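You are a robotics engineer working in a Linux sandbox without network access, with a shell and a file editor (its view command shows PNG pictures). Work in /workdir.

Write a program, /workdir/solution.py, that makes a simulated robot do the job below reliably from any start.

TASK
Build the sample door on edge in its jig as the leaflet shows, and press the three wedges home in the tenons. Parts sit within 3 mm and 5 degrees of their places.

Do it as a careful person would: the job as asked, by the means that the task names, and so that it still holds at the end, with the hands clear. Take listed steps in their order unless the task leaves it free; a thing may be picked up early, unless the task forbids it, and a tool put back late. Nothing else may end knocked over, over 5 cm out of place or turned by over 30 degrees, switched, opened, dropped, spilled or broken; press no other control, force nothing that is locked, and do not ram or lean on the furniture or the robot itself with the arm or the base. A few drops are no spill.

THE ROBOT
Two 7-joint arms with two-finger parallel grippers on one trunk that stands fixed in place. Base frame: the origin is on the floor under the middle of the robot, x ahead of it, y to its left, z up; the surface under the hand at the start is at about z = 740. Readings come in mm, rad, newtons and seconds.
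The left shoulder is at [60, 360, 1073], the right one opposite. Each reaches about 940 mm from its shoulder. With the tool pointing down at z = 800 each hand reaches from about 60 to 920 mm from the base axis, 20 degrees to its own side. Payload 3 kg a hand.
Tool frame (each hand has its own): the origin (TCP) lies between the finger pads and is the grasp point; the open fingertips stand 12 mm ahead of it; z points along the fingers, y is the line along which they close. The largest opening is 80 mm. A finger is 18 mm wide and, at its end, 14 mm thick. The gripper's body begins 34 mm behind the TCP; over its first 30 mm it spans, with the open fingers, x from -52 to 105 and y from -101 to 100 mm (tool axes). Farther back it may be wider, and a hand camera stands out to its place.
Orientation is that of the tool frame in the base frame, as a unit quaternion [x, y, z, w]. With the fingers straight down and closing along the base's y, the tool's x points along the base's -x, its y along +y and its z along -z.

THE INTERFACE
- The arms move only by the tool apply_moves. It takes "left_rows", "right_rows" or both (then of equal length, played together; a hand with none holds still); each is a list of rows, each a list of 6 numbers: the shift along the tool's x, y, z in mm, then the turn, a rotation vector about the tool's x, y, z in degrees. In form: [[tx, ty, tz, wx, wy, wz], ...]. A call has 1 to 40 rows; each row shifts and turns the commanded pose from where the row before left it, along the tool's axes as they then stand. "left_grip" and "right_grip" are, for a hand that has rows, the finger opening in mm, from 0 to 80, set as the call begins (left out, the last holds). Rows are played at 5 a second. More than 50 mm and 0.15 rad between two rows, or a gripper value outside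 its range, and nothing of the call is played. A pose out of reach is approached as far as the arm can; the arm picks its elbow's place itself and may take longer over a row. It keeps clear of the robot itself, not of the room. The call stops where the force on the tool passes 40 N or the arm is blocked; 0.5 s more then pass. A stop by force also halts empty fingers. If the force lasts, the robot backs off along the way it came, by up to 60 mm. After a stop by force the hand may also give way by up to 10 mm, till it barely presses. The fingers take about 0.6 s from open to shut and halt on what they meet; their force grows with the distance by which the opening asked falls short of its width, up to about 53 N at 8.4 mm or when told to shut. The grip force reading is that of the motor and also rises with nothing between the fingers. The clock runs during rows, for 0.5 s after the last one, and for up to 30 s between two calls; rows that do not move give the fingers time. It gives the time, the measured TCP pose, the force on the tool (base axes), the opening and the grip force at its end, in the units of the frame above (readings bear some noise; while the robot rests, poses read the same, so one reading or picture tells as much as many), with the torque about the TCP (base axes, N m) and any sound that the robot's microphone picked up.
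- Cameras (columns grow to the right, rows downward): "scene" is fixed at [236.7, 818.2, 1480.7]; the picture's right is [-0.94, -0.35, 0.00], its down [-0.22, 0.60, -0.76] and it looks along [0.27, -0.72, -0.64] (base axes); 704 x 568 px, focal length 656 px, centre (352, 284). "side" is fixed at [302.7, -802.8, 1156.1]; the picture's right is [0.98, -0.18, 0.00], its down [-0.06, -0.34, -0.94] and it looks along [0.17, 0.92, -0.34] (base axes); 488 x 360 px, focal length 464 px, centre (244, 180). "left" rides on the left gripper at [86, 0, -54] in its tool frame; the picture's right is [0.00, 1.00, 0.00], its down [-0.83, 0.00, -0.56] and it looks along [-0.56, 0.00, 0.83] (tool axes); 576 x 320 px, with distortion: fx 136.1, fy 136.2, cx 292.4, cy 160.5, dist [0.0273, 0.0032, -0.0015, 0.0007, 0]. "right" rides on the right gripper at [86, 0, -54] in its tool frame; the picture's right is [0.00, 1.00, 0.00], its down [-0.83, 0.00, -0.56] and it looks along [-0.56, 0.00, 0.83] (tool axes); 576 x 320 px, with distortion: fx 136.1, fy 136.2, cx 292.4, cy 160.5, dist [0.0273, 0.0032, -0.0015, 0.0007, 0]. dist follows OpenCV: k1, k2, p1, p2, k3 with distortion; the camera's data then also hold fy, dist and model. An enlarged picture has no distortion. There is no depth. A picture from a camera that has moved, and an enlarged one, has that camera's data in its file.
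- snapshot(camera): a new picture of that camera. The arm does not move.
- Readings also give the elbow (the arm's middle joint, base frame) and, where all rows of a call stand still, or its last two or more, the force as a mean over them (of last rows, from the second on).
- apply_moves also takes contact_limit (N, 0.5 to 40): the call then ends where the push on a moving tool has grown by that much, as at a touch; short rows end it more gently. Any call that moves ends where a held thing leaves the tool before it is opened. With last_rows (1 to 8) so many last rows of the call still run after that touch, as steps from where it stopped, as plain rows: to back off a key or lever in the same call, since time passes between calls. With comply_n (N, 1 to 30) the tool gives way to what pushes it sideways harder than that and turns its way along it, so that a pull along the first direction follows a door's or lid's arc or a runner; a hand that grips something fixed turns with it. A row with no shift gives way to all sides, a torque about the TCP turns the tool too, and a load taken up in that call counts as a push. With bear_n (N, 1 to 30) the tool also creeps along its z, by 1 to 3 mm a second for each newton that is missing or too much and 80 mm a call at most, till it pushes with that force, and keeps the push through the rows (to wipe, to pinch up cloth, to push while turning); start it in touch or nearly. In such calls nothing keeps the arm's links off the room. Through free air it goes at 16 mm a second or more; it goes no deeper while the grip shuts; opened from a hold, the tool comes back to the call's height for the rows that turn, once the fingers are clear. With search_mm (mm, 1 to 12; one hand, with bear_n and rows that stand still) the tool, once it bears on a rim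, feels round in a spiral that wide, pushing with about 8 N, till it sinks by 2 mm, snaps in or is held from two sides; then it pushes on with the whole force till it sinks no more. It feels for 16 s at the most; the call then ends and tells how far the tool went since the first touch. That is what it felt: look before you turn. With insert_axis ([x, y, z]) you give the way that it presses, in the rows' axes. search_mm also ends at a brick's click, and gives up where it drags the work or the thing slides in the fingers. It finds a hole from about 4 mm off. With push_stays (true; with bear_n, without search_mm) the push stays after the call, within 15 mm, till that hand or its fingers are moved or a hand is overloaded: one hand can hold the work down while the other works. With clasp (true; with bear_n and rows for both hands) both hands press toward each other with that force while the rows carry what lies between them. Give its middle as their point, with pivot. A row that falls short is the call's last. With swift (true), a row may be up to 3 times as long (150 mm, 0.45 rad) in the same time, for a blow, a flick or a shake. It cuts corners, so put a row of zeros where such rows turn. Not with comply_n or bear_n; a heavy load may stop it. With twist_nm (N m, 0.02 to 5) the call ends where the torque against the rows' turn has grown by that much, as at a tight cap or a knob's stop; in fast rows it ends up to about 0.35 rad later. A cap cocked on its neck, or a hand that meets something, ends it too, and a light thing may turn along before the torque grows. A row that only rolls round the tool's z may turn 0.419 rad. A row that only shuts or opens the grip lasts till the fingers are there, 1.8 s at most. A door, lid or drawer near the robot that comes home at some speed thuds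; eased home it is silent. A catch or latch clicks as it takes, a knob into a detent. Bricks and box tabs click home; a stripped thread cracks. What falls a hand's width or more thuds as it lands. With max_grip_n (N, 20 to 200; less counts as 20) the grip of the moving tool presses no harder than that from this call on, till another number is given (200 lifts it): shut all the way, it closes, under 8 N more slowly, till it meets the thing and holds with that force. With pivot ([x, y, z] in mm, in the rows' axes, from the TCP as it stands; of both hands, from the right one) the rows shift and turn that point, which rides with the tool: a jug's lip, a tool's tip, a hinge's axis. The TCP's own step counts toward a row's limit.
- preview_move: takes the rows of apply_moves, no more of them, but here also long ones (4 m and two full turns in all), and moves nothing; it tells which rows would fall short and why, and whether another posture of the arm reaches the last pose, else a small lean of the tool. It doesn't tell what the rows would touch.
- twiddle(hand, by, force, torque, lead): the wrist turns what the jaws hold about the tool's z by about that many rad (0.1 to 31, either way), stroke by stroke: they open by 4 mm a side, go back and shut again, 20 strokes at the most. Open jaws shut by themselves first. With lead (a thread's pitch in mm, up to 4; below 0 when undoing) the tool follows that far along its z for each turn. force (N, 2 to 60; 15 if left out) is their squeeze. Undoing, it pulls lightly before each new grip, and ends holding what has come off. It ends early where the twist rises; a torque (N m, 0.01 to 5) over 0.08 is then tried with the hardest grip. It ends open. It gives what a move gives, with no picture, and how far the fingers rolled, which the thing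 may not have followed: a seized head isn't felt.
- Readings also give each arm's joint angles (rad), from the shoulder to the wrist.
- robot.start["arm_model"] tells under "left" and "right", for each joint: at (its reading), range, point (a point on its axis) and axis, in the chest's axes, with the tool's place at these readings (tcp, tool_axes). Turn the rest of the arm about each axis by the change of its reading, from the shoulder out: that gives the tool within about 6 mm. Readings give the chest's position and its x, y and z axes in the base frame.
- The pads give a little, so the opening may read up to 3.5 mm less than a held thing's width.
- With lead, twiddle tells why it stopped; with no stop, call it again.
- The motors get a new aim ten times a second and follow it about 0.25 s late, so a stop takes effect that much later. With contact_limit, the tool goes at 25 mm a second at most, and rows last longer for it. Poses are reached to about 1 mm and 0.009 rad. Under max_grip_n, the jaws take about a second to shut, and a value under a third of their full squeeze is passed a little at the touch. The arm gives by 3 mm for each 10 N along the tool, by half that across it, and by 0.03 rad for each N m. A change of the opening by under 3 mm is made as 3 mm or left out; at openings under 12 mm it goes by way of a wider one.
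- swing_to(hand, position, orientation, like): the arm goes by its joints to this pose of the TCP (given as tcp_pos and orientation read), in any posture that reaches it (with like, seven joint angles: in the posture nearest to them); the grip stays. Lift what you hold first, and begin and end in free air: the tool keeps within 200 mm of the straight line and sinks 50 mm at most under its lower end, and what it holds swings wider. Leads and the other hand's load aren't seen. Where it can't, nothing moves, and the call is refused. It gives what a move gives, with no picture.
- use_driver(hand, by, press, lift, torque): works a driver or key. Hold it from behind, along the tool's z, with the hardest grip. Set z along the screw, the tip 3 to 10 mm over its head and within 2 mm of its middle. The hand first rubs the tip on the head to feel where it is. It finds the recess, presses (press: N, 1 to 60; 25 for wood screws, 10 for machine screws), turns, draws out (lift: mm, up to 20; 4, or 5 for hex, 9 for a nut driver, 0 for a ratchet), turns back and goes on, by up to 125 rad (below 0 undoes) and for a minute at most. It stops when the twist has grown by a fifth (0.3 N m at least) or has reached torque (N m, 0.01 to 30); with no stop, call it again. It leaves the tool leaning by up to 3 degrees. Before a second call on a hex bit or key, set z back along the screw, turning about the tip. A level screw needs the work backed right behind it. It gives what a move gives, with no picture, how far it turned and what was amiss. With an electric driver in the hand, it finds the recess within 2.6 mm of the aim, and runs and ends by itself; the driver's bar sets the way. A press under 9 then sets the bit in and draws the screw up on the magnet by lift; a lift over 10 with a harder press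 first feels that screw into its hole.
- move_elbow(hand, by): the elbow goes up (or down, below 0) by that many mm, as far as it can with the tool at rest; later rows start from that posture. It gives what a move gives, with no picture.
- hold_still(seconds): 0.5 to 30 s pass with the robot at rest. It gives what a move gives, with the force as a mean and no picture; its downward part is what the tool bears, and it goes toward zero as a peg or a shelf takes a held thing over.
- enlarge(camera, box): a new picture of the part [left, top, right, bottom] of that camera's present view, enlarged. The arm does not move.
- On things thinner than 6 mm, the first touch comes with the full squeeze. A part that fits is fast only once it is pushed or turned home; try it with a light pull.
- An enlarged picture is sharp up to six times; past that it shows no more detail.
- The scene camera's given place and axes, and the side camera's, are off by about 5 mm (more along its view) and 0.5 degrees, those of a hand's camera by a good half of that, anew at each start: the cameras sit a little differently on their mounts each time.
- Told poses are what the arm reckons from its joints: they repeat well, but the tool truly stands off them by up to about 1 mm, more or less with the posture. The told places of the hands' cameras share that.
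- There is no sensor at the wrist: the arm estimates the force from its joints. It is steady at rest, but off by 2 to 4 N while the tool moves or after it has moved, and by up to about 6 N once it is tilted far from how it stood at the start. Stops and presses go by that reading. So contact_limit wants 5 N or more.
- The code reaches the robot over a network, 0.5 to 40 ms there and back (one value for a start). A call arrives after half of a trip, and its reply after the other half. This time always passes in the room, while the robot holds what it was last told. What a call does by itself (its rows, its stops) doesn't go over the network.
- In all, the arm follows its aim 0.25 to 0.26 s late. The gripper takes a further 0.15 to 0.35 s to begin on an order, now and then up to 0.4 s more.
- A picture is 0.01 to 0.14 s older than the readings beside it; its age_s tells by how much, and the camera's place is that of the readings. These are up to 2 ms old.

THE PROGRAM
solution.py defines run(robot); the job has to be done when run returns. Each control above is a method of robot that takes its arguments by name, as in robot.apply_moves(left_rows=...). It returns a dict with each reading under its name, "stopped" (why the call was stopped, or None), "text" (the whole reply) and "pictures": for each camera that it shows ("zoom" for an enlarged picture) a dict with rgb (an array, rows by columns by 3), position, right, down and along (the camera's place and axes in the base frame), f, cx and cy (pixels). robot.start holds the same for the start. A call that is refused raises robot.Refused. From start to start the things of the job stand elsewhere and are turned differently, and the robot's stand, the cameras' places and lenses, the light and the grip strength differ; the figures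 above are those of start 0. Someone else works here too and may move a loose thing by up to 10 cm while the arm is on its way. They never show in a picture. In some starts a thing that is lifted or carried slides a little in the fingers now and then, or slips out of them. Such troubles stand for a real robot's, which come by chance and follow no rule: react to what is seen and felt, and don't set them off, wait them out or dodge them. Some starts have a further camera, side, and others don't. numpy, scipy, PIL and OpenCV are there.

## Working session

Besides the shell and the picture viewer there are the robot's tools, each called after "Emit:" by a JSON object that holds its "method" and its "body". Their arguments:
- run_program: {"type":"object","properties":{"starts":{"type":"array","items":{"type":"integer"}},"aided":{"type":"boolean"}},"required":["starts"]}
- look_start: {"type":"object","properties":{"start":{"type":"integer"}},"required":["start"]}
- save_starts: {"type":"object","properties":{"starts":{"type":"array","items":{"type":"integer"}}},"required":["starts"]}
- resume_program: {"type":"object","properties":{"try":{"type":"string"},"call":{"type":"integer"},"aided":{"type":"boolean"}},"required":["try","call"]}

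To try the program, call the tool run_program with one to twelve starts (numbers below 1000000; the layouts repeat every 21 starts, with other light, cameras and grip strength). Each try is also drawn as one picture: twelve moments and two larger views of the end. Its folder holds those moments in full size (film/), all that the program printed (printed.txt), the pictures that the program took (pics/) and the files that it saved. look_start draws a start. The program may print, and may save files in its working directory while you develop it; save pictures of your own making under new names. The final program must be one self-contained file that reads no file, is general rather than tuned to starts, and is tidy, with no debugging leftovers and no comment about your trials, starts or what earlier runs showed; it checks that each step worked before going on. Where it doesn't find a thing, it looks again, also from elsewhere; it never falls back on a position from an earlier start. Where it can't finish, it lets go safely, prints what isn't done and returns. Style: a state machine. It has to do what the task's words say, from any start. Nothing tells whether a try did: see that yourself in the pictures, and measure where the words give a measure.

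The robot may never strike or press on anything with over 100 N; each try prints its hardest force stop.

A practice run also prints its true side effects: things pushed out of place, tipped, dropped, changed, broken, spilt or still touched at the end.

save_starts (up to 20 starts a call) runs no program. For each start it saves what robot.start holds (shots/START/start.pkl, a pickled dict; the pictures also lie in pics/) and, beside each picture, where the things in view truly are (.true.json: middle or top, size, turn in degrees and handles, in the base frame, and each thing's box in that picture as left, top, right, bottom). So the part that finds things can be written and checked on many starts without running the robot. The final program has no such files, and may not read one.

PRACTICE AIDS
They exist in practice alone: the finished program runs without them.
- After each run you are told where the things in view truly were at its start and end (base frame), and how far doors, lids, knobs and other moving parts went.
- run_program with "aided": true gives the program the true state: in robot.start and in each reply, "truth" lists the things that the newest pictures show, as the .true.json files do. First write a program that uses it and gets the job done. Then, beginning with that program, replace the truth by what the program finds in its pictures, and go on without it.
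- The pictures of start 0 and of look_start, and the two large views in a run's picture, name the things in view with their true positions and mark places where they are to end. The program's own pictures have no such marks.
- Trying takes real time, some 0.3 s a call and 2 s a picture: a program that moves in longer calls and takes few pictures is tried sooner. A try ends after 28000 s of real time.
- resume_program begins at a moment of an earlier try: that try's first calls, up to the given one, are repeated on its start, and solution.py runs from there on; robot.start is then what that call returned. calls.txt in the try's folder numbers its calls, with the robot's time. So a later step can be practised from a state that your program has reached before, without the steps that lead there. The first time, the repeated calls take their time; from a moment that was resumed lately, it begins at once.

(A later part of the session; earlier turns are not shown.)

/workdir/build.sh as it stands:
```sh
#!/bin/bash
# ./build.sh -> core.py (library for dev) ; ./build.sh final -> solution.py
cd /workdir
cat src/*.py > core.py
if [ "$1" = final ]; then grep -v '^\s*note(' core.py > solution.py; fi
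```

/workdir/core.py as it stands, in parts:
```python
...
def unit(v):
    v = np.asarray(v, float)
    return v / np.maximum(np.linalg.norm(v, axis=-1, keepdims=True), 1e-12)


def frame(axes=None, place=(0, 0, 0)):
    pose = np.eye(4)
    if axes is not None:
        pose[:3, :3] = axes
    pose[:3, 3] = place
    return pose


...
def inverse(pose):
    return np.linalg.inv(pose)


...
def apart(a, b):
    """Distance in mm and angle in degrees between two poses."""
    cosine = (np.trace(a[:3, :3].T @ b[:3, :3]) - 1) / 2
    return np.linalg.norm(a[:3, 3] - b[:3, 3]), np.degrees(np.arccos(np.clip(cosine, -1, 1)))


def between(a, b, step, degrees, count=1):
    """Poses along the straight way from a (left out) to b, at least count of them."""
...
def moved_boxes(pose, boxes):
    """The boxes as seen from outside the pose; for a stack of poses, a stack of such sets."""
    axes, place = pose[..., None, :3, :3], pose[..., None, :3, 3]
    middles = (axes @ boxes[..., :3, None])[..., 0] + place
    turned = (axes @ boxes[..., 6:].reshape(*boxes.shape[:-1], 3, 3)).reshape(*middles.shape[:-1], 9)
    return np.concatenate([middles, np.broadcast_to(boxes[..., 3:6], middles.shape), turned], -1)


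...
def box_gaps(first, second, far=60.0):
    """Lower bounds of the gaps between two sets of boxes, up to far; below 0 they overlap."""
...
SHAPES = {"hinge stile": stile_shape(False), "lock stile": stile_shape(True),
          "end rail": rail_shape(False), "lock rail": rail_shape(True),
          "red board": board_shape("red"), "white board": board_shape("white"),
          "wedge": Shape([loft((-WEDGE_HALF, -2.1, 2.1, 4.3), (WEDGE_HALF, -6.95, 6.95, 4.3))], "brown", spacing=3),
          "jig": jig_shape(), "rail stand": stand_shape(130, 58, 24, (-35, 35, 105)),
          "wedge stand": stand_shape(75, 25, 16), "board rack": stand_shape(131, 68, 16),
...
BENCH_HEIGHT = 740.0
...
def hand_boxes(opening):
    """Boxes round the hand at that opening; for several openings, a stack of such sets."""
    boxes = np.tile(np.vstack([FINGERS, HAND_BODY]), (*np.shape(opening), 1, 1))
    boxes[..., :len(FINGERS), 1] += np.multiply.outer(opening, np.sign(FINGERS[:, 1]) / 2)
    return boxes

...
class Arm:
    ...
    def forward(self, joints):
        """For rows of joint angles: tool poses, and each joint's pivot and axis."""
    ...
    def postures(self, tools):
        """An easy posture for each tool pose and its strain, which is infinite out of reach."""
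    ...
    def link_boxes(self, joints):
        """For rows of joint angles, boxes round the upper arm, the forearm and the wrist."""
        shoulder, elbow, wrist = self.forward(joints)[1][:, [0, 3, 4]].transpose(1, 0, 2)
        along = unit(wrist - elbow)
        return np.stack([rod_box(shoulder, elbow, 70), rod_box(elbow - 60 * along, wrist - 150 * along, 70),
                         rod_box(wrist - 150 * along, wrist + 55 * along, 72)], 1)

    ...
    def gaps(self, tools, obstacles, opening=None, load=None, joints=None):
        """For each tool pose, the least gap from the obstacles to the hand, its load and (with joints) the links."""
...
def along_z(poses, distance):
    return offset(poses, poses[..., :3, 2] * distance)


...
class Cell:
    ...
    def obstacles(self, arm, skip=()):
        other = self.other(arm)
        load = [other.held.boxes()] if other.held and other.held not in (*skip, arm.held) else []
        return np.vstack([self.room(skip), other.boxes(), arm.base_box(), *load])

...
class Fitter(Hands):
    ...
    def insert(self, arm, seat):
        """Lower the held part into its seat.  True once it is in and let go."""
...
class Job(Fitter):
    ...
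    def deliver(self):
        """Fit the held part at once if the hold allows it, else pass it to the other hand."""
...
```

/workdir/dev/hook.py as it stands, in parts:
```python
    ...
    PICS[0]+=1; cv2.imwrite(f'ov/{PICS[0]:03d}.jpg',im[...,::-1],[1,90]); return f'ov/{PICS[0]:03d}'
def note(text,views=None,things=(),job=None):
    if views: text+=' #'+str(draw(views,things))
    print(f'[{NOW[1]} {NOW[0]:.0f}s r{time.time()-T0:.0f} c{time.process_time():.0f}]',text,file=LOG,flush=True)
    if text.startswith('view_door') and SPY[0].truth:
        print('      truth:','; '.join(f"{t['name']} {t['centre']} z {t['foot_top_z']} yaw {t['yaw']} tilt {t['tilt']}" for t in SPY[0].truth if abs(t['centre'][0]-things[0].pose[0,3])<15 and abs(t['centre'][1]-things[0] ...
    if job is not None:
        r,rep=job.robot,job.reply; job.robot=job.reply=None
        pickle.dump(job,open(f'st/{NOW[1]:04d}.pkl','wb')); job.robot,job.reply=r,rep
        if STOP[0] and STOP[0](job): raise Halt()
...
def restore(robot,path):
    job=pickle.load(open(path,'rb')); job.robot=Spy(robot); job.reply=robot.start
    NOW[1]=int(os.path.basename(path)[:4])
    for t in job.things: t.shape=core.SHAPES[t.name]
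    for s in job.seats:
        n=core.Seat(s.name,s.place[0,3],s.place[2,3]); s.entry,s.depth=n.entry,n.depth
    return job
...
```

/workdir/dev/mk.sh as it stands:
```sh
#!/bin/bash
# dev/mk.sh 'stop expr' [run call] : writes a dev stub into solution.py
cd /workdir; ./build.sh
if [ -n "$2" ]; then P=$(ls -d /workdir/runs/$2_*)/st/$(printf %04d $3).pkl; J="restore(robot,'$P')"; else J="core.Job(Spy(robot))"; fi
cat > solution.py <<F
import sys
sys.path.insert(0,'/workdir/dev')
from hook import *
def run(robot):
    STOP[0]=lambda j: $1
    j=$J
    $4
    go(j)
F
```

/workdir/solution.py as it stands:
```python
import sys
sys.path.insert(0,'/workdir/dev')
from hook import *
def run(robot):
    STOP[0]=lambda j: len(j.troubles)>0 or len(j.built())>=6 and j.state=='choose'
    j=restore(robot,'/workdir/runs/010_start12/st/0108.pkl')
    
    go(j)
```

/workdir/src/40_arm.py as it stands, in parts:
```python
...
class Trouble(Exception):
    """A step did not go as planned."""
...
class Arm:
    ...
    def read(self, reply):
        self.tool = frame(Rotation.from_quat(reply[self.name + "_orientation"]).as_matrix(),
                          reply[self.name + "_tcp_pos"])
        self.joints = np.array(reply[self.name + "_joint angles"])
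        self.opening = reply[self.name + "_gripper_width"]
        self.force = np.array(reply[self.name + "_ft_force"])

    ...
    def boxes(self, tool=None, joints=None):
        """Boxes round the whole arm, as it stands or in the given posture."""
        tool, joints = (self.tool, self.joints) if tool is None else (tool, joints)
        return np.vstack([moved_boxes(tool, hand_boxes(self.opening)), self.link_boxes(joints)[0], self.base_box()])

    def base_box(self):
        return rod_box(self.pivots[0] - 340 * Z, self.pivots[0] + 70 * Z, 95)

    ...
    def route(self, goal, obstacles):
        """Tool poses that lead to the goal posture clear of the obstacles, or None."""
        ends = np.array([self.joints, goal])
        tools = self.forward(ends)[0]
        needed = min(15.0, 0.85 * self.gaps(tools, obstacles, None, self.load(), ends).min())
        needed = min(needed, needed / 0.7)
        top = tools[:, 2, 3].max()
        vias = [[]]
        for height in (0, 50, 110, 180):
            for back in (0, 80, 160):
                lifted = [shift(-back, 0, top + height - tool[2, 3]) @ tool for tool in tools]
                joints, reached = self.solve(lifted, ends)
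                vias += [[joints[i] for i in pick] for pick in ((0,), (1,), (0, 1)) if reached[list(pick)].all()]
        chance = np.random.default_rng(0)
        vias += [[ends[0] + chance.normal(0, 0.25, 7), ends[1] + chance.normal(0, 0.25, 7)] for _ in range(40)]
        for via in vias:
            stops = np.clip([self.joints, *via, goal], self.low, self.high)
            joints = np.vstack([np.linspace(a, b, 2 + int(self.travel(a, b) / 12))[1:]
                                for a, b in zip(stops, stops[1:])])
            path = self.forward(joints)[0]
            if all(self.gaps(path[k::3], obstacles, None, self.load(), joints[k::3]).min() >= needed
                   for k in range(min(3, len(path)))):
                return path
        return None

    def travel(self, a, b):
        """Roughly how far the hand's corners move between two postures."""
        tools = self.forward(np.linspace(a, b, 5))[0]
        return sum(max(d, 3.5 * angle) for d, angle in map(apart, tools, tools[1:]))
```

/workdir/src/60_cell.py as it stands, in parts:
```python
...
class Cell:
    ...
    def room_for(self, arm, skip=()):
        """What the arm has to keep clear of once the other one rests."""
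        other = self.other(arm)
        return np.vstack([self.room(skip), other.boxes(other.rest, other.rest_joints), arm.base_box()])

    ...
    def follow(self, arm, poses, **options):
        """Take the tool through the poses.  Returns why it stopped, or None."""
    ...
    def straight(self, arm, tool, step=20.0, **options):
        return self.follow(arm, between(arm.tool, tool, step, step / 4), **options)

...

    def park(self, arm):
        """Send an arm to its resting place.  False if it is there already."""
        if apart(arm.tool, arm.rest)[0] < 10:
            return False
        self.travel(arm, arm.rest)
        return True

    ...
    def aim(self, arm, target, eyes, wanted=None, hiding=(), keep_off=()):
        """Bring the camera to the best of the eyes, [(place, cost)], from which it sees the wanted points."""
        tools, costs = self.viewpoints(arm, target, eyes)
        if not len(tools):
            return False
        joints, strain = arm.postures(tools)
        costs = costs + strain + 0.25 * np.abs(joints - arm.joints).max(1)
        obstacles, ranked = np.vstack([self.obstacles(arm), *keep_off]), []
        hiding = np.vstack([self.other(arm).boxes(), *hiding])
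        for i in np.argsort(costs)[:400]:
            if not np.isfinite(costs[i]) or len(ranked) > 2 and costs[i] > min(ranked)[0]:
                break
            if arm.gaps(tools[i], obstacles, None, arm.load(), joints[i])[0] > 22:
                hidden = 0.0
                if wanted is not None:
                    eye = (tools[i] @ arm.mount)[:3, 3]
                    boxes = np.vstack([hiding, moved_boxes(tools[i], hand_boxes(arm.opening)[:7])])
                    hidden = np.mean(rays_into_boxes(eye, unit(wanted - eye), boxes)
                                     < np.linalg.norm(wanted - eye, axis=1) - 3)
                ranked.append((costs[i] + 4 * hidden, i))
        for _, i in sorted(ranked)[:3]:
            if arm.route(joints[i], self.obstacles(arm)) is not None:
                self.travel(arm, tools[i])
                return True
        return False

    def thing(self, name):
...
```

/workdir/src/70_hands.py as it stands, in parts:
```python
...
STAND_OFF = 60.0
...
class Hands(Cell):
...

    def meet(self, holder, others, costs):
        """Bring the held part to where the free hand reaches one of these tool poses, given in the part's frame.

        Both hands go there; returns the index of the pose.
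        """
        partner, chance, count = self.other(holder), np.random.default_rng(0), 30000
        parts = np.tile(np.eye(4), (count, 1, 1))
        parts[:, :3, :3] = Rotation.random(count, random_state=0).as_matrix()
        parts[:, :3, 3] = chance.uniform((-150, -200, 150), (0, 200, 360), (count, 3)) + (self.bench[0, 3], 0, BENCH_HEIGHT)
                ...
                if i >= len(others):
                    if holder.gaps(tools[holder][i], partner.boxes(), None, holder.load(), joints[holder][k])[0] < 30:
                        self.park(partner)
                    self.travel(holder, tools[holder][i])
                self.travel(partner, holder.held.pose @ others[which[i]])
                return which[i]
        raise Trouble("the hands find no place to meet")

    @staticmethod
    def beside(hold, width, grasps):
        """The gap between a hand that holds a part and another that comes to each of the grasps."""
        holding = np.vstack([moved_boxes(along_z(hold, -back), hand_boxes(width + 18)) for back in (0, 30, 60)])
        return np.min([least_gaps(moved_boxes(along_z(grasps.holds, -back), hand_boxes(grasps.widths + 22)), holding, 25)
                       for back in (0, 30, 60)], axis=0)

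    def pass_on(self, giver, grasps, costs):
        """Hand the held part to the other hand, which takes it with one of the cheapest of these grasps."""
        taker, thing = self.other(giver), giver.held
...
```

Emit:
{"method": "resume_program", "body": {"try": "010_start12", "call": 108, "aided": true}}

```text
start 12: the program ran to its end; ended at 180 s after 22 calls; force stops 0; side effects: door rail is still touched; picture: runs/011_start12/film.png
truly, at the start (base frame, mm): hinge stile middle [527.0, -24.0, 758.0], turned -90.0 degrees; lock stile middle [447.0, -102.0, 758.0], turned 91.0 degrees; end rail middle [894.0, 233.0, 751.0], turned -155.0 degrees; lock rail middle [463.0, 204.0, 751.0], turned 81.0 degrees; end rail middle [762.0, 425.0, 751.0], turned -61.0 degrees; red door board middle [501.0, -280.0, 767.0], turned -90.0 degrees; red door board middle [633.0, -280.0, 767.0], turned -90.0 degrees; white door board middle [589.0, -280.0, 767.0], turned -90.0 degrees; white door board middle [721.0, -280.0, 767.0], turned -90.0 degrees; red door board middle [545.0, -280.0, 767.0], turned -90.0 degrees; red door board middle [677.0, -280.0, 767.0], turned -90.0 degrees; tenon wedge middle [568.0, 425.0, 763.0], turned -90.0 degrees; tenon wedge middle [616.0, 425.0, 763.0], turned -90.0 degrees; tenon wedge middle [664.0, 425.0, 763.0], turned -90.0 degrees; mitred side middle [621.0, -533.0, 751.0], turned 0.0 degrees
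truly, at the end (base frame, mm): hinge stile middle [656.0, 20.0, 766.0], turned -90.0 degrees; lock stile middle [447.0, -102.0, 758.0], turned 91.0 degrees; end rail middle [894.0, 233.0, 751.0], turned -155.0 degrees; lock rail middle [462.0, 204.0, 822.0], turned 81.0 degrees; end rail middle [656.0, -111.0, 853.0], turned 90.0 degrees; red door board middle [501.0, -280.0, 767.0], turned -90.0 degrees; red door board middle [633.0, -280.0, 767.0], turned -90.0 degrees; white door board middle [589.0, -280.0, 767.0], turned -90.0 degrees; white door board middle [721.0, -280.0, 767.0], turned -90.0 degrees; red door board middle [545.0, -280.0, 767.0], turned -90.0 degrees; red door board middle [677.0, -280.0, 767.0], turned -90.0 degrees; tenon wedge middle [568.0, 425.0, 763.0], turned -90.0 degrees; tenon wedge middle [616.0, 425.0, 763.0], turned -90.0 degrees; tenon wedge middle [664.0, 425.0, 763.0], turned -90.0 degrees
Trouble in state deliver: the left hand finds no free way
```

```bash
cd /workdir && cat runs/011_start12/log.txt
```

```text
[108 0s r69 c0] == fit_in
[112 156s r79 c1] grip end rail q 0.67 after (0, 0, 0) opening 9.0 change [ 0.42 -0.28 -0.54 -0.21 -0.02 -0.05] #ov/001
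[112 156s r79 c1] insert end rail -132.0 try 0 right drop 0.0 error [ 0.13 -0.35  0.65  0.01 -0.02 -0.04] #ov/002
[113 160s r86 c1]   entered None at [ 0.14  0.04 13.25  0.22 -0.08 -0.04] force [-3.   1.  -1.9]
[114 161s r89 c1]   lowered None at [-0.26 -1.1   1.44  0.05 -0.08 -0.04] force [-4.  -1.3 12.7]
[116 165s r93 c1] == check
[119 168s r96 c1] view_door #ov/003
      truth: hinge stile [656, 20, 766] z [748, 784] yaw -90 tilt 0; end rail [656, -111, 853] z [765, 942] yaw 90 tilt 0
[119 168s r96 c1] check hinge stile 0.0 q 0.78 n 452 off [ 0.69 -0.11  0.25 -0.22 -0.01  0.13]
[119 168s r96 c1] check end rail -132.0 q 0.80 n 452 off [ 0.4  -0.1   0.41  0.21 -0.02 -0.34]
[119 168s r96 c1] == choose
[119 168s r96 c1] step lock rail hindering []
[119 168s r97 c3] == fetch
[119 168s r97 c3] fetch lock rail at [462.15 203.8  750.91] right cost 0.9 grasp [  0.  -7. -10.] z [-0. -0. -1.] width 36.0 opening 62.0
[123 173s r102 c3] confirm lock rail q 0.77 moved [1.1 0.1] #ov/004
[130 180s r110 c3] grip lock rail q 0.77 after (0, 0, 0) opening 35.2 change [-0.1  -0.22 -0.15  0.22  0.03 -0.12] #ov/005
[130 180s r110 c3] == deliver
[130 180s r111 c3] meet cost 2.9 at [462.06 203.16 822.63] stay True
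[130 180s r111 c4] TROUBLE the left hand finds no free way
[130 180s r111 c4] == recover
[130 180s r111 c4] halt
```

```bash
cd /workdir && cat dev/t11.py; cat > dev/off.py <<'E'
# offline access to pickled jobs
import sys,glob,pickle,time
sys.path.insert(0,'/workdir'); sys.dont_write_bytecode=True
import numpy as np, core
from core import *
np.set_printoptions(precision=2,suppress=True,linewidth=200)
core.note=lambda t,**k: print(t)
class Dummy:
    class Refused(Exception): pass
def load(run,call):
    p=glob.glob(f'/workdir/runs/{int(run):03d}_*/st/{int(call):04d}.pkl')[0]
    j=pickle.load(open(p,'rb')); j.robot=Dummy()
    for t in j.things: t.shape=core.SHAPES[t.name]
    return j
E
cat > /tmp/t.py <<'E'
import sys; sys.path.insert(0,'/workdir/dev')
from off import *
j=load(11,130)
L,R=j.arms
def tr(arm,tool):
    q,s=arm.postures(tool); print(arm.name,tool,q,s,arm.joints)
    ob=j.obstacles(arm)
    print(arm.gaps(np.array([arm.tool,tool]),ob,None,None,np.array([arm.joints,q[0]])))
    qs=np.linspace(arm.joints,q[0],20); print(arm.gaps(arm.forward(qs)[0],ob,None,None,qs))
    print(arm.forward(qs)[0][:,:3,3].round())
    raise SystemExit
j.travel=tr
j.deliver()
E
python /tmp/t.py
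```

```text
exec(open('dev/dv.py').read())
sys.path.insert(0,'.'); import core; from core import *
core.note=lambda t,**k: print('  ',t)
def job(n):
    c,first,views=data(n); j=Job.__new__(Job); j.__dict__.update(c.__dict__)
    j.steps=leaflet_steps(); j.seats=[s for st in j.steps for s in st]; j.troubles=[]
    j.things=[Thing(t.name,SHAPES[t.name],t.pose) for t in c.things]; j.thing('leaflet').pose=find_leaflet(first,c.bench)[0]
    for a in j.arms:
        a.rest=shift(300,450*a.side,1130)@DOWN; a.rest_joints=a.postures(a.rest)[0]
    V=first+views; j.calibrate(V); core.note=lambda t,**k:0; j.find_parts(V); core.note=lambda t,**k: print('  ',t)
    return j
if __name__=='__main__':
  for n in map(int,sys.argv[1:]):
    j=job(n); t=time.time(); print(n,[t.name for t in j.things if t.loose]); print(j.choose(),time.time()-t)
    if isinstance(j.task,Pick): print(j.task.thing.name,j.task.cost,j.task.arm.name)
    pickle.dump(j,open(f'data/j{n}.pkl','wb'))
meet cost 2.9 at [462.06 203.16 822.63] stay True
left [[  0.67  -0.05   0.74 290.88]
 [ -0.71  -0.34   0.61 165.23]
 [  0.22  -0.94  -0.27 839.25]
 [  0.     0.     0.     1.  ]] [[ 0.67  0.39  0.58  2.67 -1.24  1.55 -1.4 ]] [0.45] [-0.48 -1.01  0.09  2.72  0.07  1.43 -0.44]
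[ 60.   -22.43]
[  60.     60.     60.     60.     60.     55.36   28.83   -3.88  -40.87  -65.84  -62.54  -98.3  -124.28  -93.7  -101.34 -104.    -88.68  -57.14  -40.85  -22.43]
[[ 301.  450. 1130.]
 [ 305.  444. 1112.]
 [ 309.  438. 1095.]
 [ 313.  431. 1079.]
 [ 317.  424. 1065.]
 [ 321.  416. 1051.]
 [ 325.  407. 1037.]
 [ 330.  397. 1025.]
 [ 334.  385. 1012.]
 [ 339.  372.  999.]
 [ 343.  357.  987.]
 [ 346.  341.  974.]
 [ 349.  323.  960.]
 [ 349.  303.  945.]
 [ 348.  281.  930.]
 [ 343.  259.  913.]
 [ 336.  235.  896.]
 [ 325.  211.  878.]
 [ 310.  188.  859.]
 [ 291.  165.  839.]]
```

```bash
cd /workdir && cat > /tmp/t.py <<'E'
import sys; sys.path.insert(0,'/workdir/dev')
from off import *
j=load(11,130)
L,R=j.arms
def tr(arm,tool):
    q,s=arm.postures(tool)
    ob=j.obstacles(arm)
    b=np.vstack([moved_boxes(tool,hand_boxes(arm.opening)),arm.link_boxes(q)[0,1:]])
    g=box_gaps(b,ob); i,k=np.unravel_index(g.argmin(),g.shape); print(i,len(b),k,len(ob),b[i],ob[k])
    print(R.joints,R.postures(R.tool)); print(arm.forward(q)[1])
    raise SystemExit
j.travel=tr
j.deliver()
E
python /tmp/t.py
```

```text
meet cost 2.9 at [462.06 203.16 822.63] stay True
14 15 48 54 [ 154.29   76.03 1022.4    72.     72.    102.5     0.     -1.     -0.06   -0.92    0.02   -0.39    0.39    0.06   -0.92] [ 227.52  -52.28 1199.16   70.     70.    151.37    0.77   -0.35    0.54   -0.64   -0.41    0.65    0.     -0.84   -0.54]
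[ 1.21  0.76 -0.29  1.63  0.28  0.79  0.96] (array([[ 0.66,  0.77,  0.36,  1.63, -0.34,  0.8 ,  1.32]]), array([0.02]))
[[[  60.17  360.09 1072.8 ]
  [  60.17  360.09 1072.8 ]
  [ 153.74  286.27 1365.4 ]
  [ 175.77  211.15 1339.48]
  [ 151.33   57.45  978.78]
  [ 151.33   57.45  978.78]
  [ 216.51  103.86  865.77]]]
```

```bash
cd /workdir && python - <<'E'
s=open('src/70_hands.py').read()
a=s.index("    def meet(self"); b=s.index("    @staticmethod\n    def beside")
s=s[:a]+'''    def meeting_places(self, holder, others, costs):
        """Tool poses for the holder, best first, at which the free hand should reach one of the others."""
        partner, chance, count = self.other(holder), np.random.default_rng(0), 30000
        parts = np.tile(np.eye(4), (count, 1, 1))
        parts[:, :3, :3] = Rotation.random(count, random_state=0).as_matrix()
        parts[:, :3, 3] = (chance.uniform((-170, -200, 110), (0, 200, 360), (count, 3))
                           + (self.bench[0, 3], 0, BENCH_HEIGHT))
        parts[:len(others)] = holder.held.pose
        which = np.arange(count) % len(others)
        tools = {holder: parts @ inverse(holder.grip), partner: parts @ others[which]}
        total = costs[which] + (parts[:, 2, 3] - BENCH_HEIGHT) / 250
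        guess = total.copy()
        for arm, tool in tools.items():
            wrist = tool[:, :3, 3] - 215 * tool[:, :3, 2]
            guess += (np.linalg.norm(tool[:, :3, 2] - unit((0.3, -0.6 * arm.side, -0.7)), axis=1) ** 2
                      + ((np.linalg.norm(wrist - arm.pivots[0], axis=1) - 520) / 170) ** 2)
        guess[:len(others)] = -1
        kept, joints = np.argsort(guess)[:900], {}
        total = total[kept]
        for arm in self.arms:
            joints[arm], strain = arm.postures(tools[arm][kept])
            total += strain + 0.4 * np.abs(joints[arm] - arm.joints).max(1)
        room = np.vstack([self.room(), holder.base_box(), partner.base_box()])
        for k in np.argsort(total)[:min(250, np.isfinite(total).sum())]:
            mine, theirs = tools[holder][kept[k]], tools[partner][kept[k]]
            held = holder.boxes(mine, joints[holder][k])
            if (holder.gaps(mine, room, None, holder.load(), joints[holder][k])[0] > 45
                    and holder.gaps(along_z(mine, -STAND_OFF), room)[0] > 20
                    and partner.gaps(theirs, room, None, None, joints[partner][k])[0] > 30
                    and box_gaps(partner.link_boxes(joints[partner][k])[0], held).min() > 45
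                    and partner.gaps(theirs, held[-4:])[0] > 45):
                note(f"meet cost {total[k]:.1f} at {parts[kept[k], :3, 3]} stay {kept[k] < len(others)}")
                yield mine

    def meet(self, holder, others, costs):
        """Bring the held part to where the free hand reaches one of the other tool poses, given in the part's frame.

        Both hands go there; returns the index of the pose.
        """
        partner = self.other(holder)
        for tool in itertools.islice(self.meeting_places(holder, others, costs), 12):
            if apart(tool, holder.tool)[0] > 1:
                if holder.gaps(tool, partner.boxes(), None, holder.load(), holder.postures(tool)[0])[0] < 30:
                    self.park(partner)
                if not self.try_travel(holder, tool):
                    continue
            tools, obstacles = holder.held.pose @ others, self.obstacles(partner)
            joints, strain = partner.postures(tools)
            total = costs + strain + 0.4 * np.abs(joints - partner.joints).max(1)
            total[partner.gaps(tools, obstacles, None, None, joints) < 10] = np.inf
            total[partner.gaps(tools, self.room(), None, None, joints) < 20] = np.inf
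            for i in np.argsort(total)[:3]:
                if total[i] < costs.min() + 5 and self.try_travel(partner, tools[i]):
                    return i
        raise Trouble("the hands find no place to meet")

'''+s[b:]
open('src/70_hands.py','w').write(s)

s=open('src/60_cell.py').read()
a=s.index("    def travel(self"); b=s.index("    def park(self")
s=s[:a]+'''    def try_travel(self, arm, tool):
        """Go round all obstacles to a pose in free air.  False if the hand does not get there."""
        joints, strain = arm.postures(tool)
        if not np.isfinite(strain[0]):
            return False
        path, other = arm.route(joints[0], self.obstacles(arm)), self.other(arm)
        if path is None and not other.held and arm.route(joints[0], self.room_for(arm)) is not None:
            path = arm.route(joints[0], self.obstacles(arm)) if self.park(other) else None
        if path is None:
            note(f"no way for {arm.name}")
            return False
        poses = [arm.tool]
        for pose, following in zip(path, path[1:]):
            distance, angle = apart(poses[-1], following)
            if distance > (30 if arm.held else 42) or angle > 7.5 or len(poses) == 1:
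                poses += between(poses[-1], pose, 45, 8)
        stopped = self.follow(arm, poses[1:] + between(poses[-1], tool, 15, 4))
        if stopped:
            raise Trouble(f"the {arm.name} hand was stopped on its way: {stopped}")
        distance, angle = apart(arm.tool, tool)
        note(f"travel {arm.name} left {distance:.1f} {angle:.1f} joints {arm.joints} planned {joints[0]}", quiet=distance < 8 and angle < 3)
        if distance > 8 or angle > 3:
            return False
        if distance > 1.5 or angle > 0.6:
            self.straight(arm, tool)
        return True

    def travel(self, arm, tool):
        if not self.try_travel(arm, tool):
            raise Trouble(f"the {arm.name} hand does not get to its next place")

'''+s[b:]
s=s.replace('''        for _, i in sorted(ranked)[:3]:
            if arm.route(joints[i], self.obstacles(arm)) is not None:
                self.travel(arm, tools[i])
                return True
        return False
''','''        return any(self.try_travel(arm, tools[i]) for _, i in sorted(ranked)[:3])
''')
open('src/60_cell.py','w').write(s)

s=open('src/40_arm.py').read()
s=s.replace('''        vias += [[ends[0] + chance.normal(0, 0.25, 7), ends[1] + chance.normal(0, 0.25, 7)] for _ in range(40)]
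''','''        vias += [list(ends + chance.normal(0, spread, (2, 7))) for spread in np.linspace(0.15, 0.5, 80)]
''')
open('src/40_arm.py','w').write(s)

s=open('dev/hook.py').read()
s=s.replace("def note(text,views=None,things=(),job=None):\n","QUIET=open('quiet.txt','w')\ndef note(text,views=None,things=(),job=None,quiet=False):\n    if quiet: return print(NOW[1],text,file=QUIET,flush=True)\n")
open('dev/hook.py','w').write(s)
E
dev/mk.sh "len(j.troubles)>0 or len(j.built())>=6 and j.state=='choose'" 011 130
```

```text
(no output)
```

Emit:
{"method": "resume_program", "body": {"try": "011_start12", "call": 130, "aided": true}}

```text
start 12: the program ran to its end; ended at 180 s after 0 calls; force stops 0; side effects: door rail is still touched; picture: runs/012_start12/film.png
truly, at the start (base frame, mm): hinge stile middle [527.0, -24.0, 758.0], turned -90.0 degrees; lock stile middle [447.0, -102.0, 758.0], turned 91.0 degrees; end rail middle [894.0, 233.0, 751.0], turned -155.0 degrees; lock rail middle [463.0, 204.0, 751.0], turned 81.0 degrees; end rail middle [762.0, 425.0, 751.0], turned -61.0 degrees; red door board middle [501.0, -280.0, 767.0], turned -90.0 degrees; red door board middle [633.0, -280.0, 767.0], turned -90.0 degrees; white door board middle [589.0, -280.0, 767.0], turned -90.0 degrees; white door board middle [721.0, -280.0, 767.0], turned -90.0 degrees; red door board middle [545.0, -280.0, 767.0], turned -90.0 degrees; red door board middle [677.0, -280.0, 767.0], turned -90.0 degrees; tenon wedge middle [568.0, 425.0, 763.0], turned -90.0 degrees; tenon wedge middle [616.0, 425.0, 763.0], turned -90.0 degrees; tenon wedge middle [664.0, 425.0, 763.0], turned -90.0 degrees; mitred side middle [621.0, -533.0, 751.0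], turned 0.0 degrees
truly, at the end (base frame, mm): hinge stile middle [656.0, 20.0, 766.0], turned -90.0 degrees; lock stile middle [447.0, -102.0, 758.0], turned 91.0 degrees; end rail middle [894.0, 233.0, 751.0], turned -155.0 degrees; lock rail middle [462.0, 204.0, 822.0], turned 81.0 degrees; end rail middle [656.0, -111.0, 853.0], turned 90.0 degrees; red door board middle [501.0, -280.0, 767.0], turned -90.0 degrees; red door board middle [633.0, -280.0, 767.0], turned -90.0 degrees; white door board middle [589.0, -280.0, 767.0], turned -90.0 degrees; white door board middle [721.0, -280.0, 767.0], turned -90.0 degrees; red door board middle [545.0, -280.0, 767.0], turned -90.0 degrees; red door board middle [677.0, -280.0, 767.0], turned -90.0 degrees; tenon wedge middle [568.0, 425.0, 763.0], turned -90.0 degrees; tenon wedge middle [616.0, 425.0, 763.0], turned -90.0 degrees; tenon wedge middle [664.0, 425.0, 763.0], turned -90.0 degrees
```

```bash
cd /workdir && cat runs/012_start12/log.txt runs/012_start12/quiet.txt
```

```text
[130 0s r32 c0] == recover
[130 0s r32 c0] halt
```

```bash
cd /workdir && python - <<'E'
s=open('dev/hook.py').read()
s=s.replace("""        pickle.dump(job,open(f'st/{NOW[1]:04d}.pkl','wb')); job.robot,job.reply=r,rep""","""        p=f'st/{NOW[1]:04d}.pkl'
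        pickle.dump(job,open(p if not os.path.exists(p) else p[:-4]+job.state+'.pkl','wb')); job.robot,job.reply=r,rep""")
s=s.replace("job.reply=robot.start\n","job.reply=robot.start; job.troubles=[]\n")
open('dev/hook.py','w').write(s)
E
dev/mk.sh "len(j.troubles)>0 or len(j.built())>=6 and j.state=='choose'" 011 130 "j.state='deliver'"
```

```text
(no output)
```

Emit:
{"method": "resume_program", "body": {"try": "011_start12", "call": 130, "aided": true}}

```text
start 12: the program ran to its end; ended at 403 s after 126 calls; force stops 0; side effects: none; picture: runs/013_start12/film.png
truly, at the start (base frame, mm): hinge stile middle [527.0, -24.0, 758.0], turned -90.0 degrees; lock stile middle [447.0, -102.0, 758.0], turned 91.0 degrees; end rail middle [894.0, 233.0, 751.0], turned -155.0 degrees; lock rail middle [463.0, 204.0, 751.0], turned 81.0 degrees; end rail middle [762.0, 425.0, 751.0], turned -61.0 degrees; red door board middle [501.0, -280.0, 767.0], turned -90.0 degrees; red door board middle [633.0, -280.0, 767.0], turned -90.0 degrees; white door board middle [589.0, -280.0, 767.0], turned -90.0 degrees; white door board middle [721.0, -280.0, 767.0], turned -90.0 degrees; red door board middle [545.0, -280.0, 767.0], turned -90.0 degrees; red door board middle [677.0, -280.0, 767.0], turned -90.0 degrees; tenon wedge middle [568.0, 425.0, 763.0], turned -90.0 degrees; tenon wedge middle [616.0, 425.0, 763.0], turned -90.0 degrees; tenon wedge middle [664.0, 425.0, 763.0], turned -90.0 degrees; mitred side middle [621.0, -533.0, 751.0], turned 0.0 degrees
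truly, at the end (base frame, mm): hinge stile middle [656.0, 20.0, 766.0], turned -90.0 degrees; lock stile middle [447.0, -102.0, 758.0], turned 91.0 degrees; end rail middle [656.0, 153.0, 853.0], turned -90.0 degrees; lock rail middle [656.0, 20.0, 853.0], turned 89.0 degrees; end rail middle [656.0, -112.0, 853.0], turned 90.0 degrees; red door board middle [501.0, -280.0, 767.0], turned -90.0 degrees; red door board middle [656.0, 86.0, 800.0], turned -90.0 degrees; white door board middle [589.0, -280.0, 767.0], turned -90.0 degrees; white door board middle [721.0, -280.0, 767.0], turned -90.0 degrees; red door board middle [545.0, -280.0, 767.0], turned -90.0 degrees; red door board middle [656.0, -46.0, 800.0], turned -90.0 degrees; tenon wedge middle [568.0, 425.0, 763.0], turned -90.0 degrees; tenon wedge middle [616.0, 425.0, 763.0], turned -90.0 degrees; tenon wedge middle [664.0, 425.0, 763.0], turned -90.0 degrees; leaflet middle [882.0, -34.0, 873.0], turned -92.0 degrees
```

```bash
cd /workdir && cat runs/013_start12/log.txt runs/013_start12/quiet.txt
```

```text
[130 0s r0 c0] == deliver
[130 0s r0 c1] meet cost 2.9 at [462.06 203.16 822.63] stay True
[130 0s r0 c1] meet cost 3.1 at [490.95 129.98 914.64] stay False
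[135 191s r14 c1] groove side 1 q 0.70 n 26 dark [1.04 1.23 1.32] #ov/001
[135 191s r14 c2] meet cost 2.6 at [513.09  97.75 874.49] stay False
[138 199s r25 c2] groove side -1 q 0.70 n 26 dark [0.95 1.21 1.33] #ov/002
[138 199s r26 c2] deliver lock rail right options [inf 2.2 4.2]
[139 200s r27 c3] meet cost 1.3 at [495.39 147.87 867.81] stay False
[143 207s r35 c3] pass_on q 0.79 moved [1.7 0.2] #ov/003
[152 219s r51 c3] grip lock rail q 0.82 after (0, 0, 0) opening 9.0 change [-0.14 -0.39  0.17 -0.13 -0.02 -0.13] #ov/004
[152 219s r51 c3] == deliver
[152 219s r51 c4] deliver lock rail left options [0.  inf 4.2]
[152 219s r51 c4] == fit_in
[157 226s r60 c4] grip lock rail q 0.82 after (0, 0, 0) opening 9.0 change [-0.81  0.07 -0.07  0.12 -0.   -0.1 ] #ov/005
[157 226s r60 c4] insert lock rail 0.0 try 0 left drop 0.0 error [ 0.45  0.12 -0.09  0.01 -0.02  0.  ] #ov/006
[158 230s r66 c4]   entered None at [ 0.14  1.05 12.82  0.47 -0.34 -0.23] force [ 0.3  1.2 -1.1]
[159 231s r68 c4]   lowered None at [ 0.28 -1.43  0.61 -0.26  0.06  0.26] force [-1.3  2.6 10.6]
[161 235s r72 c4] == check
[164 237s r75 c5] view_door #ov/007
      truth: hinge stile [656, 20, 766] z [748, 784] yaw -90 tilt 0; lock rail [656, 21, 853] z [765, 942] yaw 90 tilt 0; end rail [656, -111, 853] z [765, 942] yaw 90 tilt 0
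[164 237s r75 c5] check hinge stile 0.0 q 0.74 n 228 off [ 0.31 -0.04  0.39 -0.25 -0.06  0.  ]
[164 237s r75 c5] check end rail -132.0 q 0.76 n 285 off [ 0.86  0.2   0.53  0.39 -0.15 -0.34]
[164 237s r75 c5] check lock rail 0.0 q 0.74 n 290 off [ 0.5  -0.39  0.33  0.22  0.15  0.  ]
[164 237s r75 c5] == choose
[164 237s r75 c5] step end rail hindering []
[164 237s r75 c5] == fetch
[164 237s r75 c5] fetch end rail at [894.13 233.21 751.01] left cost 1.5 grasp [  0.    -9.09 -62.25] z [ 0.22 -0.45 -0.86] width 36.0 opening 62.0
[169 246s r82 c5] confirm end rail q 0.82 moved [1.7 0.6] #ov/008
[176 253s r89 c6] grip end rail q 0.78 after (0, 0, 0) opening 35.5 change [-0.26  0.52 -0.01  0.12 -0.02 -0.35] #ov/009
[176 253s r89 c6] == deliver
[176 253s r90 c6] meet cost 2.5 at [576.62 181.59 911.81] stay False
[181 264s r105 c6] groove side 1 q 0.80 n 32 dark [0.76 0.9  1.02] #ov/010
[181 264s r106 c7] meet cost 2.4 at [490.27 158.51 914.89] stay False
[185 270s r114 c7] groove side -1 q 0.53 n 32 dark [0.07 0.09 0.1 ] #ov/011
[185 270s r114 c7] deliver end rail left options [inf 2.3 4.2]
[186 272s r116 c8] meet cost 1.9 at [607.1  196.02 892.17] stay False
[190 278s r124 c8] pass_on q 0.78 moved [1.4 0.2] #ov/012
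[198 289s r143 c8] grip end rail q 0.77 after (0, 0, 0) opening 9.0 change [ 0.07  0.39  0.3   0.16 -0.05  0.  ] #ov/013
[198 289s r143 c8] == deliver
[198 289s r144 c8] deliver end rail right options [0.2 inf 4.3]
[198 289s r144 c8] == fit_in
[203 294s r156 c9] grip end rail q 0.79 after (0, 0, 0) opening 9.0 change [-0.02 -0.2  -0.65 -0.31  0.37  0.28] #ov/014
[203 294s r156 c9] insert end rail 132.0 try 0 right drop 0.0 error [ 0.28 -0.52  0.41 -0.05  0.02 -0.07] #ov/015
[204 298s r164 c9]   entered None at [-0.39 -1.27 12.62 -0.36  0.09  0.15] force [-1.1  2.3 -0.9]
[205 299s r167 c9]   lowered None at [-0.4   0.29  1.82 -0.28  0.01  0.07] force [-2.3  0.8  9.3]
[207 303s r171 c9] == check
[210 306s r175 c9] view_door #ov/016
      truth: hinge stile [656, 20, 766] z [748, 784] yaw -90 tilt 0; end rail [656, 153, 853] z [765, 942] yaw -90 tilt 0; lock rail [656, 21, 853] z [765, 942] yaw 90 tilt 0; end rail [656, -111, 853] z [765, 942] yaw 90 tilt 0
[210 306s r175 c9] check hinge stile 0.0 q 0.75 n 319 off [ 0.67 -0.07  0.29 -0.37 -0.07  0.08]
[210 306s r175 c9] check end rail -132.0 q 0.81 n 438 off [ 0.62  0.1   0.35  0.75 -0.09 -0.5 ]
[210 306s r175 c9] check lock rail 0.0 q 0.72 n 406 off [0.31 0.04 0.73 0.28 0.01 0.64]
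[210 306s r175 c9] check end rail 132.0 q 0.67 n 385 off [ 0.42 -0.18  0.44 -0.77 -0.46  0.06]
[210 306s r175 c9] == choose
[210 306s r175 c9] step red board hindering []
[210 306s r191 c25] == fetch
[210 306s r191 c25] fetch red board at [ 676.72 -281.17  767.13] right cost 0.2 grasp [-16.   0.  20.] z [ 0.  0. -1.] width 9.0 opening 35.0
[213 328s r204 c26] confirm red board q 0.70 moved [1.4 0.3] #ov/017
[220 334s r210 c26] grip red board q 0.59 after (0, 0, 0) opening 8.1 change [ 0.2   0.18  0.49  1.09 -0.09 -0.17] #ov/018
[220 334s r210 c26] == deliver
[220 334s r218 c33] deliver red board right options [2.2 4.3 6.2]
[220 334s r218 c33] == fit_in
[225 347s r231 c33] grip red board q 0.61 after (0, 0, 0) opening 7.9 change [ 0.5  -0.28  0.02 -0.14  0.21 -0.09] #ov/019
[225 347s r231 c33] insert red board -66.0 try 0 right drop 54.0 error [ 0.41 -0.78 -0.38 -0.04  0.03  0.04] #ov/020
[226 349s r233 c33]   entered None at [ -0.31   0.69 161.87  -0.13   0.43   0.03] force [-0.4  1.6 -0.2]
[227 354s r239 c33]   lowered None at [ 0.71 -0.41 53.37  0.12  0.03  0.03] force [ 0.2  1.  -1. ]
[229 357s r242 c34] == check
[233 360s r245 c34] view_door #ov/021
      truth: hinge stile [656, 20, 766] z [748, 784] yaw -90 tilt 0; end rail [656, 153, 853] z [765, 942] yaw -90 tilt 0; lock rail [656, 21, 853] z [765, 942] yaw 90 tilt 0; end rail [656, -112, 853] z [765, 942] yaw 90 tilt 0; red door board [656, -45, 800] z [778, 821] yaw -90 tilt 0
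[233 360s r245 c34] check hinge stile 0.0 q 0.64 n 237 off [ 0.6  -0.21  0.13 -0.24  0.01  0.18]
[233 360s r245 c34] check end rail -132.0 q 0.79 n 492 off [-0.09  0.52  0.31  0.66 -0.24 -0.6 ]
[233 360s r245 c34] check lock rail 0.0 q 0.66 n 492 off [ 0.11  0.55  1.21  0.07 -0.24  0.93]
[233 360s r246 c34] check end rail 132.0 q 0.64 n 404 off [ 0.22 -0.2   0.76 -0.87 -0.37  0.08]
[233 360s r246 c34] check red board -66.0 q 0.75 n 154 off [ 0.02 -0.22  0.6  -0.12 -0.19 -0.24]
[233 360s r246 c34] == choose
[233 360s r246 c34] step red board hindering []
[233 360s r254 c42] == fetch
[233 360s r254 c42] fetch red board at [ 632.43 -281.02  767.14] right cost 0.2 grasp [-16.   0.  20.] z [-0. -0. -1.] width 9.0 opening 35.0
[237 374s r263 c43] confirm red board q 0.76 moved [1.7 0.4] #ov/022
[244 380s r270 c43] grip red board q 0.62 after (0, 0, 0) opening 7.9 change [ 0.09  0.22  0.76  0.78 -0.05 -0.14] #ov/023
[244 380s r270 c43] == deliver
[244 380s r273 c47] deliver red board right options [2.2 4.2 6.3]
[244 380s r273 c47] == fit_in
[249 391s r286 c47] grip red board q 0.57 after (0, 0, 0) opening 7.9 change [ 0.23 -0.09 -0.6  -0.09  0.05 -0.  ] #ov/024
[249 391s r286 c47] insert red board 66.0 try 0 right drop 54.0 error [ 0.11 -1.57 -0.08 -0.21  0.01 -0.12] #ov/025
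[250 392s r288 c47]   entered None at [  0.87  -0.48 162.46   0.06  -0.13   0.17] force [0.4 1.7 0.7]
[251 397s r296 c47]   lowered None at [ 0.98 -0.54 54.46  0.06 -0.13  0.17] force [-2.4  0.6 -1. ]
[253 400s r299 c47] == check
[256 403s r302 c47] view_door #ov/026
      truth: hinge stile [656, 20, 766] z [748, 784] yaw -90 tilt 0; end rail [656, 153, 853] z [765, 942] yaw -90 tilt 0; lock rail [656, 20, 853] z [765, 942] yaw 89 tilt 0; end rail [656, -112, 853] z [765, 942] yaw 90 tilt 0; red door board [656, 86, 800] z [778, 821] yaw -90 tilt 0; red door board [656, -46, 800] z [778, 821] yaw -90 tilt 0
[256 403s r302 c47] check hinge stile 0.0 q 0.50 n 158 off [ 0.62 -0.3   0.17 -0.03 -0.08  0.03]
[256 403s r302 c48] check end rail -132.0 q 0.78 n 486 off [-0.08  0.59  0.37  0.52 -0.17 -0.48]
[256 403s r302 c48] check lock rail 0.0 q 0.68 n 498 off [-0.15  1.14  1.31 -0.3  -0.21  1.16]
[256 403s r302 c48] check end rail 132.0 q 0.65 n 349 off [ 0.06 -1.05  0.2  -0.68 -0.79  0.21]
[256 403s r302 c48] check red board 66.0 q 0.64 n 152 off [ 0.32 -0.01  0.47 -0.21 -0.    0.05]
[256 403s r302 c48] check red board -66.0 q 0.74 n 156 off [ 0.01  0.02  0.67 -0.35 -0.02  0.03]
[256 403s r302 c48] == choose
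[256 403s r302 c48] halt
131 travel right left 2.1 0.5 joints [ 0.52  0.4   0.28  2.15 -0.21  0.15 -1.43] planned [ 0.52  0.4   0.29  2.16 -0.25  0.15 -1.39]
133 travel left left 2.3 0.5 joints [-0.07  0.54  0.29  1.52  0.49  1.54 -0.62] planned [ 0.07  0.53  0.12  1.51  0.55  1.58 -0.66]
136 travel right left 1.0 0.4 joints [0.54 0.45 0.3  2.11 0.86 0.24 0.05] planned [0.31 0.49 0.52 2.15 0.6  0.16 0.24]
137 travel left left 0.6 0.1 joints [-0.11  0.14  0.25  2.19  0.85  0.95 -0.53] planned [ 0.05  0.13  0.08  2.18  0.88  0.96 -0.54]
140 travel right left 0.7 0.6 joints [ 0.59  0.52  0.29  2.08  0.33  0.16 -0.74] planned [ 0.46  0.54  0.39  2.09  0.09  0.14 -0.57]
141 travel left left 0.4 0.2 joints [-0.3   0.36  0.2   2.16  0.91  1.4  -0.97] planned [-0.1   0.36 -0.02  2.15  0.96  1.45 -1.  ]
149 travel right left 2.2 0.5 joints [-0.2  -1.03 -0.12  2.73 -0.1   1.44 -0.24] planned [-0.17 -1.02 -0.14  2.72 -0.12  1.44 -0.22]
153 travel left left 0.4 0.3 joints [ 0.29  0.33  0.29  1.95 -0.38  0.68 -0.73] planned [ 0.34  0.33  0.24  1.95 -0.35  0.68 -0.76]
162 travel left left 0.9 0.2 joints [ 0.32  0.2   0.3   2.08 -0.06  0.61 -0.04] planned [ 0.33  0.2   0.29  2.08 -0.06  0.62 -0.04]
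166 travel left left 1.8 0.5 joints [-0.01  1.06  0.01  1.13  0.67  0.82  1.56] planned [-0.09  1.07  0.14  1.15  0.52  0.78  1.62]
177 travel left left 1.7 0.4 joints [-0.07  0.46  0.06  1.92  0.66  1.42  1.55] planned [-0.04  0.46  0.04  1.92  0.67  1.43  1.55]
179 travel right left 2.1 0.4 joints [ 0.5   0.28  0.34  1.94  0.74  0.23 -0.77] planned [ 0.37  0.3   0.47  1.96  0.63  0.21 -0.7 ]
182 travel left left 0.6 0.3 joints [-0.19  0.49  0.28  1.99  0.71  1.38  0.13] planned [-0.01  0.48  0.08  1.98  0.78  1.43  0.08]
183 travel right left 0.5 0.6 joints [ 0.39  0.2   0.38  2.    0.8   0.52 -1.  ] planned [ 0.37  0.2   0.4   2.    0.78  0.52 -0.98]
187 travel left left 0.4 0.2 joints [-0.3   0.67  0.21  1.89  1.05  1.33  0.47] planned [-0.15  0.66  0.04  1.88  1.13  1.4   0.44]
188 travel right left 0.8 0.5 joints [ 0.34  0.43  0.45  1.94  1.49  0.25 -0.58] planned [ 0.32  0.44  0.47  1.94  1.5   0.25 -0.59]
196 travel left left 0.7 0.3 joints [-0.38 -1.01  0.01  2.72  0.01  1.42 -0.38] planned [-0.17 -1.02 -0.14  2.72 -0.12  1.44 -0.22]
199 travel right left 1.1 0.5 joints [ 0.9   0.64 -0.16  1.43 -0.12  0.89 -0.71] planned [ 0.57  0.66  0.27  1.41 -0.44  0.94 -0.56]
208 travel right left 1.4 0.4 joints [ 0.9   0.25 -0.28  2.   -0.01  0.64  0.3 ] planned [ 0.36  0.25  0.28  1.99 -0.23  0.66  0.43]
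212 travel right left 0.4 0.2 joints [ 0.34  0.54 -0.25  1.95  0.2   0.68 -1.59] planned [ 0.06  0.52  0.04  1.95 -0.03  0.66 -1.44]
221 travel right left 1.0 0.2 joints [ 0.61  0.4  -0.17  1.63  0.09  1.13 -1.16] planned [ 0.28  0.4   0.21  1.63 -0.08  1.13 -1.06]
230 travel right left 2.4 0.3 joints [ 0.89  0.26 -0.24  1.98  0.11  0.65 -0.1 ] planned [ 0.37  0.26  0.31  1.99 -0.12  0.64  0.04]
235 travel right left 1.2 0.3 joints [ 0.41  0.45 -0.29  2.12  0.23  0.61 -1.62] planned [ 0.06  0.43  0.05  2.12 -0.04  0.6  -1.43]
245 travel right left 1.1 0.4 joints [ 0.73  0.66 -0.15  1.22  0.1   1.28 -0.99] planned [ 0.46  0.67  0.25  1.22 -0.15  1.29 -0.87]
254 travel right left 0.9 0.3 joints [ 0.95  0.26 -0.3   1.99  0.14  0.64 -0.12] planned [ 0.37  0.26  0.31  1.99 -0.11  0.64  0.04]
```

```bash
cd /workdir && dev/mk.sh "len(j.troubles)>0 or len(j.built())>=11 and j.state=='choose'" 013 256
```

```text
(no output)
```

Emit:
{"method": "resume_program", "body": {"try": "013_start12", "call": 256, "aided": true}}

```text
start 12: the program ran to its end; ended at 505 s after 47 calls; force stops 0; side effects: none; picture: runs/014_start12/film.png
truly, at the start (base frame, mm): hinge stile middle [527.0, -24.0, 758.0], turned -90.0 degrees; lock stile middle [447.0, -102.0, 758.0], turned 91.0 degrees; end rail middle [894.0, 233.0, 751.0], turned -155.0 degrees; lock rail middle [463.0, 204.0, 751.0], turned 81.0 degrees; end rail middle [762.0, 425.0, 751.0], turned -61.0 degrees; red door board middle [501.0, -280.0, 767.0], turned -90.0 degrees; red door board middle [633.0, -280.0, 767.0], turned -90.0 degrees; white door board middle [589.0, -280.0, 767.0], turned -90.0 degrees; white door board middle [721.0, -280.0, 767.0], turned -90.0 degrees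; red door board middle [545.0, -280.0, 767.0], turned -90.0 degrees; red door board middle [677.0, -280.0, 767.0], turned -90.0 degrees; tenon wedge middle [568.0, 425.0, 763.0], turned -90.0 degrees; tenon wedge middle [616.0, 425.0, 763.0], turned -90.0 degrees; tenon wedge middle [664.0, 425.0, 763.0], turned -90.0 degrees; mitred side middle [621.0, -533.0, 751.0], turned 0.0 degrees
truly, at the end (base frame, mm): hinge stile middle [656.0, 20.0, 766.0], turned -90.0 degrees; lock stile middle [447.0, -102.0, 758.0], turned 91.0 degrees; end rail middle [656.0, 153.0, 853.0], turned -90.0 degrees; lock rail middle [656.0, 21.0, 853.0], turned 89.0 degrees; end rail middle [656.0, -112.0, 853.0], turned 90.0 degrees; red door board middle [501.0, -280.0, 767.0], turned -90.0 degrees; red door board middle [656.0, 86.0, 800.0], turned -90.0 degrees; white door board middle [656.0, 87.0, 843.0], turned -90.0 degrees; white door board middle [656.0, -46.0, 843.0], turned -90.0 degrees; red door board middle [545.0, -280.0, 767.0], turned -90.0 degrees; red door board middle [656.0, -46.0, 800.0], turned -90.0 degrees; tenon wedge middle [568.0, 425.0, 763.0], turned -90.0 degrees; tenon wedge middle [616.0, 425.0, 763.0], turned -90.0 degrees; tenon wedge middle [664.0, 425.0, 763.0], turned -90.0 degrees; leaflet middle [882.0, -34.0, 873.0], turned -92.0 degrees
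Trouble in state check: the red board does not sit in its place
```

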